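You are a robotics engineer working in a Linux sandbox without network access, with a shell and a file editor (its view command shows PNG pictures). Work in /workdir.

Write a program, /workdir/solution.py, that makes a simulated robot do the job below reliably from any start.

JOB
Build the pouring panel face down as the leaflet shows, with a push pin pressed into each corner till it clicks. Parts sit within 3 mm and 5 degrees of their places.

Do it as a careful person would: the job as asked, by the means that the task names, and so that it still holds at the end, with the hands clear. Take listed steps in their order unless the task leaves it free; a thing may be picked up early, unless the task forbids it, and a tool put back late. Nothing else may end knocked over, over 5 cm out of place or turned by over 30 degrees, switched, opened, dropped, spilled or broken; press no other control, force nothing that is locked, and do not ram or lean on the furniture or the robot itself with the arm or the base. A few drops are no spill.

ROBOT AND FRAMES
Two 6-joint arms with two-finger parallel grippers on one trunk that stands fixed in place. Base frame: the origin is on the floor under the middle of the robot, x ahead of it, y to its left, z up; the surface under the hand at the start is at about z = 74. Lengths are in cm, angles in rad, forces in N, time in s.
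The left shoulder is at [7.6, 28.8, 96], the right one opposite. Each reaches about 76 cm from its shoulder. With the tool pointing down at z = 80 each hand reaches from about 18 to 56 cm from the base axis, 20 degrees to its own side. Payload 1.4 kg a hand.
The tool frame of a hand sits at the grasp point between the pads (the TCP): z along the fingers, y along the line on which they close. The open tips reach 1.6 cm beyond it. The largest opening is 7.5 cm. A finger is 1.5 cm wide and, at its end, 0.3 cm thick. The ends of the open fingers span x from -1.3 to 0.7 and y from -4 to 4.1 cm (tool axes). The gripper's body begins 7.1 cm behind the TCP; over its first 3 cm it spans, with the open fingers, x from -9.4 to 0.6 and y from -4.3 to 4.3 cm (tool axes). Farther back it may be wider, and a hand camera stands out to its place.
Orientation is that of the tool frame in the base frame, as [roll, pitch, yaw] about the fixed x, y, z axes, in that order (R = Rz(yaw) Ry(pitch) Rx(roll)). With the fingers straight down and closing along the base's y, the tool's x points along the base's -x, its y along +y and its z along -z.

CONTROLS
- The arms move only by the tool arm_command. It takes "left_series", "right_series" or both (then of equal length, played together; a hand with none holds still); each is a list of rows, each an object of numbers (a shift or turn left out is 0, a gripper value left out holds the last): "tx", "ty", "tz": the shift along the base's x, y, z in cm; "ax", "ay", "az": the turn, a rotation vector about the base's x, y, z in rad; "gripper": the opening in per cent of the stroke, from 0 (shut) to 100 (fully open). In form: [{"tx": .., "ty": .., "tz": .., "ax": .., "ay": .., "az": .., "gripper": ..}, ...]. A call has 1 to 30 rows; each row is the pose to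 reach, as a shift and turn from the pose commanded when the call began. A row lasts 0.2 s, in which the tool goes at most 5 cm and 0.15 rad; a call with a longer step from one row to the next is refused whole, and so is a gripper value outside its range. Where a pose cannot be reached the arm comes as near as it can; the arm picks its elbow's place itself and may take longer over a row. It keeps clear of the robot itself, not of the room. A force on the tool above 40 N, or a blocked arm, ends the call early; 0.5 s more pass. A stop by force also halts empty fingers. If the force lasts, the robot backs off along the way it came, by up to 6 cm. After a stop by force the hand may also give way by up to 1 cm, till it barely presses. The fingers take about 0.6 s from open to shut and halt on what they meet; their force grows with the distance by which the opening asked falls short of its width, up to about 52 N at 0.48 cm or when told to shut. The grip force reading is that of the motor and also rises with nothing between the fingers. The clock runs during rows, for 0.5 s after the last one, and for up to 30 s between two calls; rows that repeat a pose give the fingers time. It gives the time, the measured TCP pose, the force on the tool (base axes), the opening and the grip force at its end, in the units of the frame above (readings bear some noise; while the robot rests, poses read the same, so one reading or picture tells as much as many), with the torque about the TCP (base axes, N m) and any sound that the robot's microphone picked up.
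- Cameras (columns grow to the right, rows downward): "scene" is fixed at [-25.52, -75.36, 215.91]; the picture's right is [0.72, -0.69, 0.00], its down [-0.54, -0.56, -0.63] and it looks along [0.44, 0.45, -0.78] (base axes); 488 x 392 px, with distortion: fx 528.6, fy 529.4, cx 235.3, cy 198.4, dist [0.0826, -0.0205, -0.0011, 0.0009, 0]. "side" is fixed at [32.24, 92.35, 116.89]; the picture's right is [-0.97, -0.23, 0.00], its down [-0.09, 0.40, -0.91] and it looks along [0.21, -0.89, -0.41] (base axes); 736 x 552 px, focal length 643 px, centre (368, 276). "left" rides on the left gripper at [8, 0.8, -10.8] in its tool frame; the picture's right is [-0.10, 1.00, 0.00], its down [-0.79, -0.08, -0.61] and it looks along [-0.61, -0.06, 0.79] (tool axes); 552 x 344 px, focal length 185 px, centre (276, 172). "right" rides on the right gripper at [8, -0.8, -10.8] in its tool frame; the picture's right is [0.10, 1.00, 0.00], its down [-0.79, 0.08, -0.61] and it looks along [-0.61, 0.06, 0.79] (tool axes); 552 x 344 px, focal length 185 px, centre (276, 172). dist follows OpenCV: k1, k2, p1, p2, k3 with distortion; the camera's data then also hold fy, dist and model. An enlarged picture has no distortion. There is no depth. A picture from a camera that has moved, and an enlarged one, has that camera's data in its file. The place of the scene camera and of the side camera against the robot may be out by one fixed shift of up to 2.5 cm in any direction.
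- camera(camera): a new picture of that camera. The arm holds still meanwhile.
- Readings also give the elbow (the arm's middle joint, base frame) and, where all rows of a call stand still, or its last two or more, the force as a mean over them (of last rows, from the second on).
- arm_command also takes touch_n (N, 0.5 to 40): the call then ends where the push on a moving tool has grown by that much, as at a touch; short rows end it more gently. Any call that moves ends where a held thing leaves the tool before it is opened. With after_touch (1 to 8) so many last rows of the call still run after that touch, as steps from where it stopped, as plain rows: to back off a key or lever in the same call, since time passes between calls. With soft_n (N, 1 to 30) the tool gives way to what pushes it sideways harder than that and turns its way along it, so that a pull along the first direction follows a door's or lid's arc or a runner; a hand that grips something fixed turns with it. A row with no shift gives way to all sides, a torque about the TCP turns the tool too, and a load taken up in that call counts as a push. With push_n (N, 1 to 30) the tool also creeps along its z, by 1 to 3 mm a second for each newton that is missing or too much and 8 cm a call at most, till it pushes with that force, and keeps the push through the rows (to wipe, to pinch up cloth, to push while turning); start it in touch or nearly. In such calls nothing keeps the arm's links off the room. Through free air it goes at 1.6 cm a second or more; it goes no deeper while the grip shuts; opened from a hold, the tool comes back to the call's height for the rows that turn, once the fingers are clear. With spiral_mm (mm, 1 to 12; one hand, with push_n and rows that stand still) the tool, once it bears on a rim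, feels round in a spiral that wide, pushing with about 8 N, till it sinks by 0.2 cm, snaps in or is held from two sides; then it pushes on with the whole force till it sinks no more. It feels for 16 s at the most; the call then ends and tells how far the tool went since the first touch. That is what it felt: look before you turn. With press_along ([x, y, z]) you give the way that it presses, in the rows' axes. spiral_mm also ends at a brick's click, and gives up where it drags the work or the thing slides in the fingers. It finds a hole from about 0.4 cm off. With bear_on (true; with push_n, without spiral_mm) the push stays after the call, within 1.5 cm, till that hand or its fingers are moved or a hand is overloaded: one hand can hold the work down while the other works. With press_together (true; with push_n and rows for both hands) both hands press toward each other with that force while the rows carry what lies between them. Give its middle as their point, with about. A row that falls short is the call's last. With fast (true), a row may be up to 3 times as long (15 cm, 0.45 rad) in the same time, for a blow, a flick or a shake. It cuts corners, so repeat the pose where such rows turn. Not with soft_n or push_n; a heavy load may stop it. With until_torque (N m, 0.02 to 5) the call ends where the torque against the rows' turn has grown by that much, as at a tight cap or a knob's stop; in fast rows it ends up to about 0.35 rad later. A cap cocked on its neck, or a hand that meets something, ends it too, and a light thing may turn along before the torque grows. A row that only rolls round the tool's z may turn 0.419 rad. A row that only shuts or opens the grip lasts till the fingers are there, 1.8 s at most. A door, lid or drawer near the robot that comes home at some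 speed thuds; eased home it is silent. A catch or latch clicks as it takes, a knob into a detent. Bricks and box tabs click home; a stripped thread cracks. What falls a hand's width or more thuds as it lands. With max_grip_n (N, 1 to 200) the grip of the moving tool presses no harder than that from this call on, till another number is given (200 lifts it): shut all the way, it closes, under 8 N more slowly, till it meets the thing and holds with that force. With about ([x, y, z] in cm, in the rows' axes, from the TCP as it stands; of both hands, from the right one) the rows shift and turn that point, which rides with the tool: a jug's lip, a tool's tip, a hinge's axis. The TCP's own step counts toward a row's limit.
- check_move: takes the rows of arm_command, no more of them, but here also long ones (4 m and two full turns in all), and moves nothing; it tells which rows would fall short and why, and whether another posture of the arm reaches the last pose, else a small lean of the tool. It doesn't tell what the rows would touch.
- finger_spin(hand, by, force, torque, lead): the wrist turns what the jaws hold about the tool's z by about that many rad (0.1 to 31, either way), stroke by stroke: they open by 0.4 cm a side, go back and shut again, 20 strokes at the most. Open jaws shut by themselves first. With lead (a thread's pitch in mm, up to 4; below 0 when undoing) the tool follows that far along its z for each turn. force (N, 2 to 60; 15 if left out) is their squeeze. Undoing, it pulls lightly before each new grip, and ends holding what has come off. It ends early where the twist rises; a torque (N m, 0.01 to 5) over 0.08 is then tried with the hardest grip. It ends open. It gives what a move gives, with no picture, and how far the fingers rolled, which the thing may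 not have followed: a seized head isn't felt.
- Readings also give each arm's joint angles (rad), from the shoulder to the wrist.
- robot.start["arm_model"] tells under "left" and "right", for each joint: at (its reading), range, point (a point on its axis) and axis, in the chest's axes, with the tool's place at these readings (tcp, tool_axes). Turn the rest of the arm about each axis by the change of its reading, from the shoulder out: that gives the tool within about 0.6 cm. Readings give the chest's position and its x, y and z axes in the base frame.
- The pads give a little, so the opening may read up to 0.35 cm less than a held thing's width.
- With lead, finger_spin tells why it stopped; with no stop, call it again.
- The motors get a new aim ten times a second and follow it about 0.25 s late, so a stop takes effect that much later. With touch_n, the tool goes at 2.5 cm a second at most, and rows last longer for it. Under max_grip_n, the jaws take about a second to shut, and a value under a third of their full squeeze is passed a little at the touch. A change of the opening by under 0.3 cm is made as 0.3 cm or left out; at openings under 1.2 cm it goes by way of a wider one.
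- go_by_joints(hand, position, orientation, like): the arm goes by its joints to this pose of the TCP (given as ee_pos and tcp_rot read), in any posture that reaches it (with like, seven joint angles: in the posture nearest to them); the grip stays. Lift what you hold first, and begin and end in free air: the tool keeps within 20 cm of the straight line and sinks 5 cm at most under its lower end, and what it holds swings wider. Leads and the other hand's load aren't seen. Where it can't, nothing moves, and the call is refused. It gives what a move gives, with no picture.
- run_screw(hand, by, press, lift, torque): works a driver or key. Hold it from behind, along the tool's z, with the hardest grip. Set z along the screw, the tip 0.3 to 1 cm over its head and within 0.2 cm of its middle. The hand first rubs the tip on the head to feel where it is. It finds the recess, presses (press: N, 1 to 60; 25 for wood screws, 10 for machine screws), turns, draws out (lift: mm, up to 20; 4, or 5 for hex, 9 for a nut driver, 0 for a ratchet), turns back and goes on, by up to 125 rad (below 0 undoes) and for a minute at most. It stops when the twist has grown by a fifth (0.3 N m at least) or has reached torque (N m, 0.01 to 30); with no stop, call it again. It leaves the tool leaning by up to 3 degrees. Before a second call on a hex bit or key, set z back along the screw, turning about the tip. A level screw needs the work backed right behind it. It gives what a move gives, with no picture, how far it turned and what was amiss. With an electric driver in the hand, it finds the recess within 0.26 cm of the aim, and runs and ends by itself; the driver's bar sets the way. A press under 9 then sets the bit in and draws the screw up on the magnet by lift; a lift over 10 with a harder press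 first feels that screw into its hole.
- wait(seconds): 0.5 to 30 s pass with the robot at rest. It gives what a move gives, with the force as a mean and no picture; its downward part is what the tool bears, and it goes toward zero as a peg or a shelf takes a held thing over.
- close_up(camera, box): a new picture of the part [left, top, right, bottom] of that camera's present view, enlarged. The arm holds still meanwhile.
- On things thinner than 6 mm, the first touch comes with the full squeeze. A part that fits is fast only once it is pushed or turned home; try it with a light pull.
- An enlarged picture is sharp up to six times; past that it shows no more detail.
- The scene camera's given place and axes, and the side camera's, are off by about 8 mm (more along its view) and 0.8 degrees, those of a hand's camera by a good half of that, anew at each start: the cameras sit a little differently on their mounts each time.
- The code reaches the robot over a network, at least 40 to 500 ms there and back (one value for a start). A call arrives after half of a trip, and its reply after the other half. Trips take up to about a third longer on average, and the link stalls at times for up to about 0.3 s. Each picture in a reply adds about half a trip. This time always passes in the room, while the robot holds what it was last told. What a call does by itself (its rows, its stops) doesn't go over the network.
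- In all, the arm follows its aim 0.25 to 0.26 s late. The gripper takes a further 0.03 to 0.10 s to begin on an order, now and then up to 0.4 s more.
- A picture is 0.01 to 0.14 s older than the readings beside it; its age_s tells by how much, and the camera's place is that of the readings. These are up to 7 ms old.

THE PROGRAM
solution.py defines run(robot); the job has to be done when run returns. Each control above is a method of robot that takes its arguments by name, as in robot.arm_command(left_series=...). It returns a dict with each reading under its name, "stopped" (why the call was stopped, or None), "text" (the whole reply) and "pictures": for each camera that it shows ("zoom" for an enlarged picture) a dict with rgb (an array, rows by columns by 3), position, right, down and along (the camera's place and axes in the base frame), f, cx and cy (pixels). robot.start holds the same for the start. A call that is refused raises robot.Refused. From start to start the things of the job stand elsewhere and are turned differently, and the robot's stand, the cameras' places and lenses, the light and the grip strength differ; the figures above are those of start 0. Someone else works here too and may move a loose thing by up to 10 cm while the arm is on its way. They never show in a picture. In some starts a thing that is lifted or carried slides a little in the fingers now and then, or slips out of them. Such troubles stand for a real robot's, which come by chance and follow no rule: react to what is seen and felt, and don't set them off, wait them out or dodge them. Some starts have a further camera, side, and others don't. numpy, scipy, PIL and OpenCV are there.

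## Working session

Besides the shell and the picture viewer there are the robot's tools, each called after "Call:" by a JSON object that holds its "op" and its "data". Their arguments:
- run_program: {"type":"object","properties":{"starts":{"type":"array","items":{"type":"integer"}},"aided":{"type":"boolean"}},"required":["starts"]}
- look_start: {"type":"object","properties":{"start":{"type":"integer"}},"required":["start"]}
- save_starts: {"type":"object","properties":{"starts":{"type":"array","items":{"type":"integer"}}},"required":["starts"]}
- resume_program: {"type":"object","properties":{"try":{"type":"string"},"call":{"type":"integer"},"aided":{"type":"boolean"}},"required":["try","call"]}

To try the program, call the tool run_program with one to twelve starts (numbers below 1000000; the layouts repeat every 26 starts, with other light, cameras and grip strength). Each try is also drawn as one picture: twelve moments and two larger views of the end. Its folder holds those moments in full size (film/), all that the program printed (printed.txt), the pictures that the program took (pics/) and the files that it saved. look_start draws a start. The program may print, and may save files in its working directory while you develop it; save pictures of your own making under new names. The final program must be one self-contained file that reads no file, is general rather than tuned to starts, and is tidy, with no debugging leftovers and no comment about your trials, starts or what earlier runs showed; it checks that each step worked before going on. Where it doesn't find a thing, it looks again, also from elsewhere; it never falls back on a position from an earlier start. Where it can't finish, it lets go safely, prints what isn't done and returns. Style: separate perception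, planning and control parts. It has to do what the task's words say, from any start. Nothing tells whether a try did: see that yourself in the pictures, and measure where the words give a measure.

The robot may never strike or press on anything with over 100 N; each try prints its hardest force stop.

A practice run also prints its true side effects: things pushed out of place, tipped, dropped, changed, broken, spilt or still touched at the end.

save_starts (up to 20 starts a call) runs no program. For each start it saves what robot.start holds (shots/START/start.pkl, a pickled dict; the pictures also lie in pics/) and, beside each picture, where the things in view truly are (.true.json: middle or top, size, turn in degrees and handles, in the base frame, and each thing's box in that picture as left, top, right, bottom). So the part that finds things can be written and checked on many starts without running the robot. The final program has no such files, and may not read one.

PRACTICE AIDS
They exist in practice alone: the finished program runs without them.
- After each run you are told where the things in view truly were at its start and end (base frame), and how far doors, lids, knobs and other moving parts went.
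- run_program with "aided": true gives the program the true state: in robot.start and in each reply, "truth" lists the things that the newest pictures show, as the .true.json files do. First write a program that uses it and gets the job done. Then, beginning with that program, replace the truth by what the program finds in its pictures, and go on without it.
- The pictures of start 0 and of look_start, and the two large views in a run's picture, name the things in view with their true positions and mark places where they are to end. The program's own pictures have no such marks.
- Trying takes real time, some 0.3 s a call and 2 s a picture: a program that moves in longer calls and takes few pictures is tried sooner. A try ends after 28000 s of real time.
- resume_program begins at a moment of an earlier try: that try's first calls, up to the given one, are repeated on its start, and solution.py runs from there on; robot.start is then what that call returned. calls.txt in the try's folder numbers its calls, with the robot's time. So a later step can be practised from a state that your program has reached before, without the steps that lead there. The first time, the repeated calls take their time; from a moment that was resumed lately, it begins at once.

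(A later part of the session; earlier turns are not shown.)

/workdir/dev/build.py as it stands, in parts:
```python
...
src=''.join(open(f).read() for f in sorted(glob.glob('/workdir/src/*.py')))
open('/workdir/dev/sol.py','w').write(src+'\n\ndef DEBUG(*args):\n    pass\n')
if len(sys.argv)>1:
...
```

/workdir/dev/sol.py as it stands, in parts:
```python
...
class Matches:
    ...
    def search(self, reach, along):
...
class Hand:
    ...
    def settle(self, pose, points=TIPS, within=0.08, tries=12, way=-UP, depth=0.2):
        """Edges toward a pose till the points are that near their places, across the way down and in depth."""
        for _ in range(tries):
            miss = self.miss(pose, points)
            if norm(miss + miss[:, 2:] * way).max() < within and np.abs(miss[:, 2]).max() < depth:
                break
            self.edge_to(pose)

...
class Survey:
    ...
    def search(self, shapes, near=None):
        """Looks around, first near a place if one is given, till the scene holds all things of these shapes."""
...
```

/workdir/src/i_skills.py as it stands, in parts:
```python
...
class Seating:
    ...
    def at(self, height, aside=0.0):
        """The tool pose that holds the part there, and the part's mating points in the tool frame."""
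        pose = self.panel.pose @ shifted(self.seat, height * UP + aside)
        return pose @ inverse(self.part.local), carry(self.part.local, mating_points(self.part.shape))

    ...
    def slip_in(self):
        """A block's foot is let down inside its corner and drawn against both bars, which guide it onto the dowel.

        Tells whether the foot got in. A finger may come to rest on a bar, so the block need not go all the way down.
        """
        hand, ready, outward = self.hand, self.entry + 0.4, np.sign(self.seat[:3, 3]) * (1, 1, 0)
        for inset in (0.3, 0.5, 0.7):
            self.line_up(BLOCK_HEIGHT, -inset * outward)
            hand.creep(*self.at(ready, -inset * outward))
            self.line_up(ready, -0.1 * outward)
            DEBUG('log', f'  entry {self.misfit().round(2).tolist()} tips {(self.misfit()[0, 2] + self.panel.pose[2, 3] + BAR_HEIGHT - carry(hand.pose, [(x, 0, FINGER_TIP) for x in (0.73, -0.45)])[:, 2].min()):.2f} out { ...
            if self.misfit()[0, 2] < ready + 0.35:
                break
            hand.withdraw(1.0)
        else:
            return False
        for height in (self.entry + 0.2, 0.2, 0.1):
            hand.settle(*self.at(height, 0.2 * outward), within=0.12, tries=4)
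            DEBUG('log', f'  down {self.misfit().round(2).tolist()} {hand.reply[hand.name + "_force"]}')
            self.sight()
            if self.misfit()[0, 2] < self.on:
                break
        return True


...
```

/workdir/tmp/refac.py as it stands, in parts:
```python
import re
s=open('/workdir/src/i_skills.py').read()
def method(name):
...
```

Call:
{"op": "run_program", "data": {"starts": [171,178,200,201,202,203,204,205]}}

```text
start 171: the program ran to its end; ended at 654 s after 512 calls; force stops 0; side effects: none; picture: runs/053_start171/film.png
truly, at the start (base frame, cm): long bar middle [49.2, 29.9, 75.0], turned -24.0 degrees; short bar middle [27.2, -12.6, 75.0], turned 99.0 degrees; long bar middle [36.6, 40.8, 75.0], turned 2.0 degrees; short bar middle [62.8, -32.7, 75.0], turned 70.0 degrees; corner block middle [38.0, 56.2, 74.9], turned -105.0 degrees; corner block middle [60.2, 15.5, 74.9], turned 26.0 degrees; corner block middle [28.0, -28.7, 74.9], turned -21.0 degrees; corner block middle [38.2, -15.5, 74.9], turned -117.0 degrees; blue push pin middle [61.3, 0.0, 75.2], turned 164.0 degrees; blue push pin middle [40.6, -26.1, 75.2], turned 148.0 degrees; blue push pin middle [50.0, -26.1, 75.2], turned -120.0 degrees; blue push pin middle [58.0, -11.0, 75.2], turned -50.0 degrees; birch panel middle [42.0, 7.0, 75.9], turned -90.0 degrees
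truly, at the end (base frame, cm): long bar middle [33.0, 6.9, 75.9], turned -90.0 degrees; short bar middle [41.9, -4.6, 75.9], turned 180.0 degrees; long bar middle [50.9, 6.9, 75.9], turned -90.0 degrees; short bar middle [41.9, 18.5, 75.9], turned 0.0 degrees; corner block middle [49.4, 16.9, 76.4], turned 0.0 degrees; corner block middle [34.6, 16.9, 76.4], turned 90.0 degrees; corner block middle [34.6, -3.0, 76.4], turned 180.0 degrees; corner block middle [49.4, -3.0, 76.4], turned -89.0 degrees; blue push pin middle [27.5, 28.3, 75.2], turned -165.0 degrees; blue push pin middle [40.6, -26.1, 75.2], turned 148.0 degrees; blue push pin middle [50.0, -26.1, 75.2], turned -120.0 degrees; blue push pin middle [58.0, -11.0, 75.2], turned -50.0 degrees; birch panel middle [42.0, 7.0, 75.9], turned -90.0 degrees
LEFT {'push pin': 4} real 387 troubles []

start 178: the program ran to its end; ended at 834 s after 588 calls; force stops 0; side effects: none; picture: runs/053_start178/film.png
truly, at the start (base frame, cm): long bar middle [63.5, 29.9, 75.0], turned 177.0 degrees; short bar middle [46.3, -12.4, 75.0], turned 169.0 degrees; long bar middle [43.1, 43.8, 75.0], turned -84.0 degrees; short bar middle [48.2, -20.9, 75.0], turned -1.0 degrees; corner block middle [51.8, 54.6, 74.9], turned -104.0 degrees; corner block middle [56.3, 45.6, 74.9], turned -172.0 degrees; corner block middle [74.7, -24.9, 74.9], turned -143.0 degrees; corner block middle [46.3, -29.4, 74.9], turned -89.0 degrees; blue push pin middle [52.8, -39.0, 75.2], turned -56.0 degrees; blue push pin middle [36.4, -27.2, 75.2], turned 146.0 degrees; blue push pin middle [67.5, -9.8, 75.2], turned -125.0 degrees; blue push pin middle [41.3, -39.4, 75.2], turned 173.0 degrees; birch panel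 middle [52.0, 7.0, 75.9], turned -90.0 degrees
truly, at the end (base frame, cm): long bar middle [56.9, 7.1, 75.9], turned 91.0 degrees; short bar middle [48.0, -4.6, 75.9], turned -179.0 degrees; long bar middle [38.9, 6.9, 75.9], turned 91.0 degrees; short bar middle [47.7, 18.5, 75.9], turned 1.0 degrees; corner block middle [40.6, -3.0, 76.4], turned -179.0 degrees; corner block middle [55.2, 17.0, 76.4], turned 0.0 degrees; corner block middle [40.4, 16.8, 76.4], turned 90.0 degrees; corner block middle [55.4, -2.9, 76.4], turned -90.0 degrees; blue push pin middle [52.8, -39.0, 75.2], turned -56.0 degrees; blue push pin middle [36.4, -27.2, 75.2], turned 146.0 degrees; blue push pin middle [41.0, -14.7, 75.2], turned -159.0 degrees; blue push pin middle [41.3, -39.4, 75.2], turned 173.0 degrees; birch panel middle [47.9, 7.0, 75.9], turned -89.0 degrees
LEFT {'push pin': 4} real 470 troubles []

start 200: the program ran to its end; ended at 761 s after 543 calls; force stops 0; side effects: none; picture: runs/053_start200/film.png
truly, at the start (base frame, cm): long bar middle [60.7, 18.8, 75.0], turned -97.0 degrees; short bar middle [41.0, -8.9, 75.0], turned -1.0 degrees; long bar middle [53.3, 46.4, 75.0], turned -130.0 degrees; short bar middle [40.0, -32.7, 75.0], turned 177.0 degrees; corner block middle [38.2, 39.8, 74.9], turned 27.0 degrees; corner block middle [38.9, 60.1, 74.9], turned 83.0 degrees; corner block middle [36.6, -22.9, 74.9], turned -78.0 degrees; corner block middle [47.4, -16.9, 74.9], turned 77.0 degrees; blue push pin middle [25.5, -10.1, 75.2], turned -159.0 degrees; blue push pin middle [61.0, 1.9, 75.2], turned -134.0 degrees; blue push pin middle [55.7, -32.6, 75.2], turned -118.0 degrees; blue push pin middle [34.2,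 -15.6, 75.2], turned -110.0 degrees; birch panel middle [42.0, 12.0, 75.9], turned -90.0 degrees
truly, at the end (base frame, cm): long bar middle [32.8, 12.7, 75.9], turned 88.0 degrees; short bar middle [42.2, 23.9, 75.9], turned -2.0 degrees; long bar middle [50.8, 12.1, 75.9], turned 88.0 degrees; short bar middle [41.5, 0.9, 75.9], turned 178.0 degrees; corner block middle [49.5, 22.1, 76.4], turned -1.0 degrees; corner block middle [48.9, 2.2, 76.4], turned -92.0 degrees; corner block middle [34.8, 22.5, 76.4], turned 90.0 degrees; corner block middle [34.1, 2.7, 76.4], turned 179.0 degrees; blue push pin middle [25.5, -10.1, 75.2], turned -159.0 degrees; blue push pin middle [46.6, 34.0, 75.2], turned 14.0 degrees; blue push pin middle [55.7, -32.6, 75.2], turned -118.0 degrees; blue push pin middle [34.2, -15.6, 75.2], turned -110.0 degrees; birch panel middle [41.8, 12.4, 75.9], turned -92.0 degrees; panel leaflet middle [77.0, 11.8, 87.3], turned -88.0 degrees
LEFT {'push pin': 4} real 418 troubles []

start 201: the program ran to its end; ended at 1221 s after 902 calls; force stops 0; side effects: none; picture: runs/053_start201/film.png
truly, at the start (base frame, cm): long bar middle [59.3, 36.0, 75.0], turned 10.0 degrees; short bar middle [50.3, -5.2, 75.0], turned -7.0 degrees; long bar middle [56.0, 45.0, 75.0], turned -4.0 degrees; short bar middle [37.0, -21.6, 75.0], turned 93.0 degrees; corner block middle [65.8, 55.4, 74.9], turned 35.0 degrees; corner block middle [43.5, 65.1, 74.9], turned 112.0 degrees; corner block middle [44.2, -14.4, 74.9], turned 171.0 degrees; corner block middle [73.0, 2.7, 74.9], turned 168.0 degrees; blue push pin middle [75.6, -10.5, 75.2], turned -73.0 degrees; blue push pin middle [47.2, -22.4, 75.2], turned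 -80.0 degrees; blue push pin middle [51.6, -30.3, 75.2], turned -70.0 degrees; blue push pin middle [56.9, -16.3, 75.2], turned -21.0 degrees; birch panel middle [52.0, 17.0, 75.9], turned -90.0 degrees
truly, at the end (base frame, cm): long bar middle [39.4, 16.7, 75.9], turned -90.0 degrees; short bar middle [48.5, 5.3, 75.9], turned 1.0 degrees; long bar middle [57.4, 16.9, 75.9], turned -89.0 degrees; short bar middle [48.4, 28.3, 75.9], turned -179.0 degrees; corner block middle [55.9, 7.0, 76.4], turned -90.0 degrees; corner block middle [40.9, 26.7, 76.4], turned 90.0 degrees; corner block middle [41.1, 6.8, 76.4], turned -179.0 degrees; corner block middle [55.8, 26.8, 76.4], turned 1.0 degrees; blue push pin middle [38.6, -4.6, 75.2], turned -133.0 degrees; blue push pin middle [47.2, -22.4, 75.2], turned -80.0 degrees; blue push pin middle [51.6, -30.3, 75.2], turned -70.0 degrees; blue push pin middle [56.9, -16.3, 75.2], turned -21.0 degrees; birch panel middle [48.4, 16.8, 75.9], turned -90.0 degrees
LEFT {'push pin': 4} real 678 troubles []

start 202: the program ran to its end; ended at 876 s after 628 calls; force stops 0; side effects: none; picture: runs/053_start202/film.png
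truly, at the start (base frame, cm): long bar middle [47.6, 28.4, 75.0], turned -9.0 degrees; short bar middle [47.3, -13.9, 75.0], turned 1.0 degrees; long bar middle [58.4, 36.6, 75.0], turned 175.0 degrees; short bar middle [50.6, -19.4, 75.0], turned 5.0 degrees; corner block middle [53.9, 51.7, 74.9], turned 38.0 degrees; corner block middle [44.6, 47.5, 74.9], turned 25.0 degrees; corner block middle [39.0, -26.5, 74.9], turned 88.0 degrees; corner block middle [76.8, -25.3, 74.9], turned 89.0 degrees; blue push pin middle [55.9, -28.1, 75.2], turned -103.0 degrees; blue push pin middle [66.6, 13.4, 75.2], turned 1.0 degrees; blue push pin middle [59.0, -41.7, 75.2], turned -51.0 degrees; blue push pin middle [42.0, -37.5, 75.2], turned -137.0 degrees; birch panel middle [52.0, 7.0, 75.9], turned -90.0 degrees
truly, at the end (base frame, cm): long bar middle [57.8, 6.6, 75.9], turned -90.0 degrees; short bar middle [48.7, 18.0, 75.9], turned 0.0 degrees; long bar middle [39.8, 6.4, 75.9], turned 90.0 degrees; short bar middle [48.8, -5.0, 75.9], turned 1.0 degrees; corner block middle [56.0, 16.5, 76.4], turned 0.0 degrees; corner block middle [56.1, -3.4, 76.4], turned -90.0 degrees; corner block middle [41.5, -3.4, 76.4], turned -179.0 degrees; corner block middle [41.3, 16.4, 76.4], turned 90.0 degrees; blue push pin middle [55.9, -28.1, 75.2], turned -103.0 degrees; blue push pin middle [47.6, 26.7, 75.2], turned 24.0 degrees; blue push pin middle [59.0, -41.7, 75.2], turned -51.0 degrees; blue push pin middle [42.0, -37.5, 75.2], turned -137.0 degrees; birch panel middle [48.8, 6.5, 75.9], turned -90.0 degrees; panel leaflet middle [80.0, 3.9, 87.3], turned -91.0 degrees
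LEFT {'push pin': 4} real 468 troubles []

start 203: the program ran to its end; ended at 940 s after 683 calls; force stops 0; side effects: none; picture: runs/053_start203/film.png
truly, at the start (base frame, cm): long bar middle [42.2, 28.3, 75.0], turned -2.0 degrees; short bar middle [30.8, -7.5, 75.0], turned 89.0 degrees; long bar middle [53.2, 45.1, 75.0], turned 91.0 degrees; short bar middle [46.7, -16.1, 75.0], turned 154.0 degrees; corner block middle [37.5, 36.2, 74.9], turned 55.0 degrees; corner block middle [61.9, 34.3, 74.9], turned 64.0 degrees; corner block middle [34.0, -28.6, 74.9], turned -93.0 degrees; corner block middle [55.4, -37.7, 74.9], turned 28.0 degrees; blue push pin middle [67.6, -20.4, 75.2], turned -22.0 degrees; blue push pin middle [68.3, -28.5, 75.2], turned 169.0 degrees; blue push pin middle [43.2, -33.4, 75.2], turned -85.0 degrees; blue push pin middle [45.9, -26.0, 75.2], turned -158.0 degrees; birch panel middle [47.0, 7.0, 75.9], turned -90.0 degrees
truly, at the end (base frame, cm): long bar middle [53.7, 6.9, 75.9], turned -90.0 degrees; short bar middle [44.8, 18.5, 75.9], turned -180.0 degrees; long bar middle [35.7, 7.0, 75.9], turned -90.0 degrees; short bar middle [44.7, -4.6, 75.9], turned 180.0 degrees; corner block middle [52.1, 16.9, 76.4], turned 0.0 degrees; corner block middle [37.4, 16.9, 76.4], turned 90.0 degrees; corner block middle [52.1, -3.0, 76.4], turned -90.0 degrees; corner block middle [37.3, -2.9, 76.4], turned 180.0 degrees; blue push pin middle [32.3, 27.2, 75.2], turned 72.0 degrees; blue push pin middle [34.6, -12.2, 75.2], turned -82.0 degrees; blue push pin middle [43.2, -33.4, 75.2], turned -85.0 degrees; blue push pin middle [45.9, -26.0, 75.2], turned -158.0 degrees; birch panel middle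 [44.7, 7.0, 75.9], turned -90.0 degrees; panel leaflet middle [79.9, 11.6, 87.3], turned -90.0 degrees
LEFT {'push pin': 4} real 538 troubles ['104:the left arm was stopped: stoppe', '191:the left arm was stopped: stoppe', '284:the right arm was stopped: stopp']

start 204: the program ran to its end; ended at 991 s after 707 calls; force stops 0; side effects: none; picture: runs/053_start204/film.png
truly, at the start (base frame, cm): long bar middle [63.5, 29.9, 75.0], turned 177.0 degrees; short bar middle [46.3, -12.4, 75.0], turned 169.0 degrees; long bar middle [43.1, 43.8, 75.0], turned -84.0 degrees; short bar middle [48.2, -20.9, 75.0], turned -1.0 degrees; corner block middle [51.8, 54.6, 74.9], turned -104.0 degrees; corner block middle [56.3, 45.6, 74.9], turned -172.0 degrees; corner block middle [74.7, -24.9, 74.9], turned -143.0 degrees; corner block middle [46.3, -29.4, 74.9], turned -89.0 degrees; blue push pin middle [52.8, -39.0, 75.2], turned -56.0 degrees; blue push pin middle [36.4, -27.2, 75.2], turned 146.0 degrees; blue push pin middle [67.5, -9.8, 75.2], turned -125.0 degrees; blue push pin middle [41.3, -39.4, 75.2], turned 173.0 degrees; birch panel middle [52.0, 7.0, 75.9], turned -90.0 degrees
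truly, at the end (base frame, cm): long bar middle [57.1, 7.2, 75.9], turned 90.0 degrees; short bar middle [48.2, -4.4, 75.9], turned -180.0 degrees; long bar middle [39.2, 7.1, 75.9], turned 90.0 degrees; short bar middle [48.1, 18.7, 75.9], turned 0.0 degrees; corner block middle [40.8, -2.8, 76.4], turned -180.0 degrees; corner block middle [40.7, 17.0, 76.4], turned 90.0 degrees; corner block middle [55.5, 17.2, 76.4], turned 0.0 degrees; corner block middle [55.5, -2.8, 76.4], turned -89.0 degrees; blue push pin middle [52.8, -39.0, 75.2], turned -56.0 degrees; blue push pin middle [36.4, -27.2, 75.2], turned 146.0 degrees; blue push pin middle [39.6, -16.3, 75.2], turned -135.0 degrees; blue push pin middle [41.3, -39.4, 75.2], turned 173.0 degrees; birch panel middle [48.2, 7.2, 75.9], turned -90.0 degrees
LEFT {'push pin': 4} real 527 troubles ['319:a short bar is not where it was', '455:a short bar is not to be seen on']

start 205: the program ran to its end; ended at 1098 s after 811 calls; force stops 0; side effects: none; picture: runs/053_start205/film.png
truly, at the start (base frame, cm): long bar middle [43.3, 21.1, 75.0], turned 1.0 degrees; short bar middle [30.8, -14.0, 75.0], turned 91.0 degrees; long bar middle [40.7, 49.7, 75.0], turned 28.0 degrees; short bar middle [49.5, -31.5, 75.0], turned 18.0 degrees; corner block middle [44.4, 32.9, 74.9], turned 147.0 degrees; corner block middle [65.4, 37.3, 74.9], turned -124.0 degrees; corner block middle [58.7, -49.4, 74.9], turned -78.0 degrees; corner block middle [71.1, -35.2, 74.9], turned -98.0 degrees; blue push pin middle [33.9, -32.4, 75.2], turned -156.0 degrees; blue push pin middle [34.4, -42.2, 75.2], turned -106.0 degrees; blue push pin middle [65.3, -1.4, 75.2], turned 112.0 degrees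; blue push pin middle [65.6, -20.6, 75.2], turned -47.0 degrees; birch panel middle [47.0, 2.0, 75.9], turned -90.0 degrees
truly, at the end (base frame, cm): long bar middle [56.1, 1.9, 75.9], turned 90.0 degrees; short bar middle [47.1, -9.6, 75.9], turned 0.0 degrees; long bar middle [38.1, 2.0, 75.9], turned -90.0 degrees; short bar middle [47.1, 13.5, 75.9], turned -180.0 degrees; corner block middle [39.7, 11.9, 76.4], turned 91.0 degrees; corner block middle [54.4, -8.0, 76.4], turned -89.0 degrees; corner block middle [39.7, -8.0, 76.4], turned 180.0 degrees; corner block middle [54.5, 11.9, 76.4], turned 0.0 degrees; blue push pin middle [33.9, -32.4, 75.2], turned -156.0 degrees; blue push pin middle [34.4, -42.2, 75.2], turned -106.0 degrees; blue push pin middle [31.7, 20.5, 75.2], turned 96.0 degrees; blue push pin middle [37.6, -18.3, 75.2], turned 40.0 degrees; birch panel middle [47.1, 1.9, 75.9], turned -90.0 degrees; panel leaflet middle [82.6, -4.5, 87.3], turned -87.0 degrees
LEFT {'push pin': 4} real 621 troubles ['365:a corner block is not where it w', '383:the right arm was stopped: stopp']
```

```bash
cd /workdir; cat > tmp/blk2.py <<'E'
import sys,glob,re
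for pre in sys.argv[1:]:
  for f in sorted(glob.glob(f'/workdir/runs/{pre}*/log.txt')):
    cur=None; out=None
    for l in open(f):
        w=l.split()
        if len(w)<2 or not w[0].isdigit(): continue
        if w[1] in('mount','pick','lay','press','TROUBLE'):
            if cur: print(cur+(' !!' if w[1]=='TROUBLE' else ''))
            cur=None
        if w[1]=='mount' and w[2]=='corner': cur=f"{f.split('/')[-2][9:]} {w[0]} {w[4][0]}"; out=None
        elif cur and w[1]=='entry':
            out=[float(x) for x in re.search(r'out \[(.*)\]',l).group(1).split()]; cur+=' | p'+re.search(r'tips (\S+)',l).group(1)
        elif cur and out and w[1] in('seen','down'):
            v=eval(re.search(r'\[\[.*?\]\]',l).group(0))[0]
            cur+=f' {w[1][0]}{v[0]*out[0]*100:+.0f}{v[1]*out[1]*100:+.0f},{v[2]*100:.0f}'
            if w[1]=='down': cur+='F%.0f'%eval(l[l.rindex('['):])[2]
        elif cur and w[1]=='inspect': v=eval(re.search(r'\[\[.*?\]\]',l).group(0))[0]; cur+=f' => {v[2]:.2f}'
    if cur: print(cur)
E
python3 tmp/blk2.py 053; grep -h -B3 "TROUBLE the .* arm was" runs/051*/log.txt runs/053*/log.txt | cut -c1-200
```

```text
171 334 r | p0.46 d+17+5,63F2 s+5-2,64 d+6+6,35F2 s+5-3,43 d+7+6,30F6 s+4-3,40 => 0.00
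171 385 l | p0.36 d+8+15,66F1 s+1+12,68 d-2+14,13F2 s-1+10,17 => 0.00
171 432 l | p0.32 d+7+11,73F-2 s+4+11,75 d+0+15,29F3 s+0+8,39 d-0+4,6F0 s-5+11,3 => -0.00
171 479 r | p0.24 d+5+13,51F-2 s-10+16,57 d-1+2,39F1 s-12+18,41 d+3+13,32F4 s-11+16,35 => 0.00
178 396 r | p0.33 d+8+19,67F1 s-2+4,72 d-1+13,45F5 s-4+8,52 d+8+18,43F7 s-7+6,45 => 0.00
178 448 l | p0.24 d+3+16,54F1 s+0-3,57 d+6+5,50F4 s-0-2,55 d+3+4,46F6 s+0-2,53 => 0.00
178 502 l | p0.20 d-1-12,66F0 s-9-21,65 d-4-15,53F4 s-7-25,59 d+1-12,51F7 s-9-26,55 => 0.00
178 554 r | p0.28 d+14+11,79F0 s+11+9,80 d+13+17,44F2 s+38+2,53 d+19+2,31F5 s+21-5,35 => -0.00
200 360 l | p0.77 d+7+13,75F1 s+7+9,63 d+9+24,53F5 s+5+7,51 d+8+11,11F6 s+4+5,7 => 0.00
200 410 l | p-0.05 d+12+11,62F-0 s+8-0,59 d+7+3,39F4 s+5-3,42 d+6+4,32F6 s+3-4,37 => 0.00
200 458 r | p0.33 d+11+20,75F-2 s+2+25,75 d+9+15,57F2 s-4+19,65 d-2+16,52F6 s-7+19,61 => -0.00
200 509 r | p0.50 d+13-1,60F2 s+9-8,57 d+13-1,51F6 s+10-9,56 d+13+3,48F8 s+10-8,56 => 0.00
201 719 l | p0.65 d+7+22,58F-0 s+7+9,60 d+8+12,46F5 s+6+8,52 d+8+16,40F6 s+3+6,49 => 0.00
201 772 l | p0.40 d+1-11,64F1 s-14-9,65 d-8-2,53F7 s-20-6,65 d+3+18,49F11 s-22-2,58 => 0.00
201 824 l | p0.48 d+17+6,53F-2 s+15-3,50 d+13+5,37F1 s+11-1,33 => -0.00
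201 869 r | p0.39 d+25+7,79F1 s+17+7,70 d+21+2,43F3 s+22-2,43 d+15+7,37F6 s+19-2,39 => -0.00
202 453 l | p0.36 d-4+8,46F2 s-2+4,40 d+4+8,37F2 s-3+7,42 d-2+14,34F5 s-6+6,38 => 0.00
202 505 l | p0.63 d-0+19,54F2 s-14+14,52 d-11+17,42F6 s-13+14,49 d+61+57,40F6 s-9+12,45 => 0.00
202 554 r | p0.63 d+12+2,82F3 s+8-5,93 d+8-1,85F9 s+9-5,92 d+9+5,85F16 s+9-5,91 => 0.00
202 607 l | p0.56 d+13+12,51F0 s+17+6,33 => -0.00
203 482 l | p0.19 d+10+15,44F0 s+2+5,39 d+7+13,34F3 s+1+6,37 d+2+11,30F4 s+1+5,33 => 0.00
203 559 r | p0.07 d+8+19,60F0 s+3+14,63 d-5+12,7F1 s-7+11,13 => 0.00
203 605 r | p0.29 d+11+7,65F-2 s+1+18,69 d+7+19,62F2 s+3+20,65 d-3+13,38F6 s+2+9,44 => -0.00
203 657 l | p0.48 d+11+16,55F-1 s-3+9,53 d-5+9,28F0 s-2+8,29 => -0.00
204 526 l | p0.29 d+13+12,78F1 s+7+1,82 d+9+6,53F5 s+6-3,56 d+6-3,11F6 s+6-9,15 => 0.00
204 582 r | p0.33 d-1+12,63F1 s-3-2,63 d-1+7,45F5 s-6-1,48 d+4+0,34F6 s-10-2,41 => 0.00
204 634 l | p0.15 d+17+10,58F1 s+15+9,56 d+23+11,32F3 s+11+5,32 => 0.00
204 675 l | p0.50 d+1+11,60F0 s-3+11,57 d+1+10,51F5 s-4+11,55 d+0+5,45F10 s-5+13,52 => -0.00
205 614 r | p0.42 d+3+18,74F-0 s-1+8,76 d+0+15,49F3 s-3+8,52 d+5+8,41F7 s-4+7,48 => 0.00
205 671 l | p0.23 d+4+25,79F0 s+0+13,82 d-0+16,40F5 s-6+12,45 d-2+14,32F6 s-9+9,40 => 0.00
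205 723 l | p0.44 d+8+13,70F-2 s-6+11,61 d-6+17,44F2 s-9+17,57 d-5+8,36F6 s-15+16,40 => -0.00
205 777 r | p0.35 d+12+2,76F0 s+10-8,87 d+11-6,49F3 s+9-10,53 d+11-5,39F5 s+10-15,50 => 0.00
 480   confirm 0.91 moved [ 0.01  0.04 -0.03  0.    0.    0.  ]
 493   grip 1.93 of 2.0 miss [-0.04 -0.14 -0.08] z [ 0.53 -0.36 -0.76] y [0.82 0.44 0.37]
 494    ! None | stopped in row 8 (right hand): the held thing left the tool; the commanded pose is now the measured one
 494 TROUBLE the right arm was stopped: stopped in row 8 (right hand): the held thing left the tool; the commanded pose is now the measured one
--
 976    push 17 [-0.4   0.08  0.31] [-1.7, 0.4, 21.0]
 977    push 22 [-0.34  0.03  0.23] [-5.6, 1.0, 25.2]
 978    ! None | stopped in row 8 (left hand): the arm was blocked; the commanded pose is now the measured one
 978 TROUBLE the left arm was stopped: stopped in row 8 (left hand): the arm was blocked; the commanded pose is now the measured one
--
  92   confirm 0.88 moved [-0.01  0.02 -0.04 -0.   -0.   -0.  ]
 103   grip 2.33 of 2.4 miss [-0.07  0.07 -0.09] z [ 0.    0.43 -0.9 ] y [-1.   -0.02 -0.01]
 104    ! None | stopped in row 7 (left hand): the held thing left the tool; the commanded pose is now the measured one
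 104 TROUBLE the left arm was stopped: stopped in row 7 (left hand): the held thing left the tool; the commanded pose is now the measured one
--
 180   confirm 0.88 moved [-0.04 -0.02  0.04  0.    0.    0.  ]
 190   grip 2.33 of 2.4 miss [-0.1  -0.03 -0.25] z [ 0.01  0.1  -1.  ] y [1.   0.03 0.01]
 191    ! None | stopped in row 8 (left hand): the held thing left the tool; the commanded pose is now the measured one
 191 TROUBLE the left arm was stopped: stopped in row 8 (left hand): the held thing left the tool; the commanded pose is now the measured one
--
 283   load 0.93/0.93/0.97 all 0.93 gap 2.33 slip [ 0.01 -0.    0.02  0.   -0.   -0.01] 
 283 mount short bar right cost 1.0 from [ 47. -16.  79.] to [47. -4. 75.] relay False q [0.56 1.03 1.12 0.95 1.65 0.56]
 284    ! None | stopped in row 5 (right hand): the held thing left the tool; the commanded pose is now the measured one
 284 TROUBLE the right arm was stopped: stopped in row 5 (right hand): the held thing left the tool; the commanded pose is now the measured one
--
 372   confirm 0.93 moved [-0.01 -0.01 -0.04 -0.   -0.    0.  ]
 382   grip 2.32 of 2.4 miss [0.18 0.06 0.09] z [ 0.68  0.21 -0.71] y [-0.32  0.95 -0.02]
 383    ! None | stopped in row 8 (right hand): the held thing left the tool; the commanded pose is now the measured one
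 383 TROUBLE the right arm was stopped: stopped in row 8 (right hand): the held thing left the tool; the commanded pose is now the measured one
```

```bash
cd /workdir; cat > tmp/e.py <<'E'
import sys; sys.path.insert(0,'/workdir/dev'); from ed import *
sub('i_skills.py','''        for height in (self.entry + 0.2, 0.2, 0.1):
            hand.settle(*self.at(height, 0.2 * outward), within=0.12, tries=4)
''','''        for height, tries in ((self.entry + 0.25, 7), (0.2, 4), (0.1, 4)):
            hand.settle(*self.at(height, 0.2 * outward), within=0.12, tries=tries)
''')
E
python3 tmp/e.py; python3 dev/build.py exp_job; cp -r src tmp/src_v11
```

```text
(no output)
```

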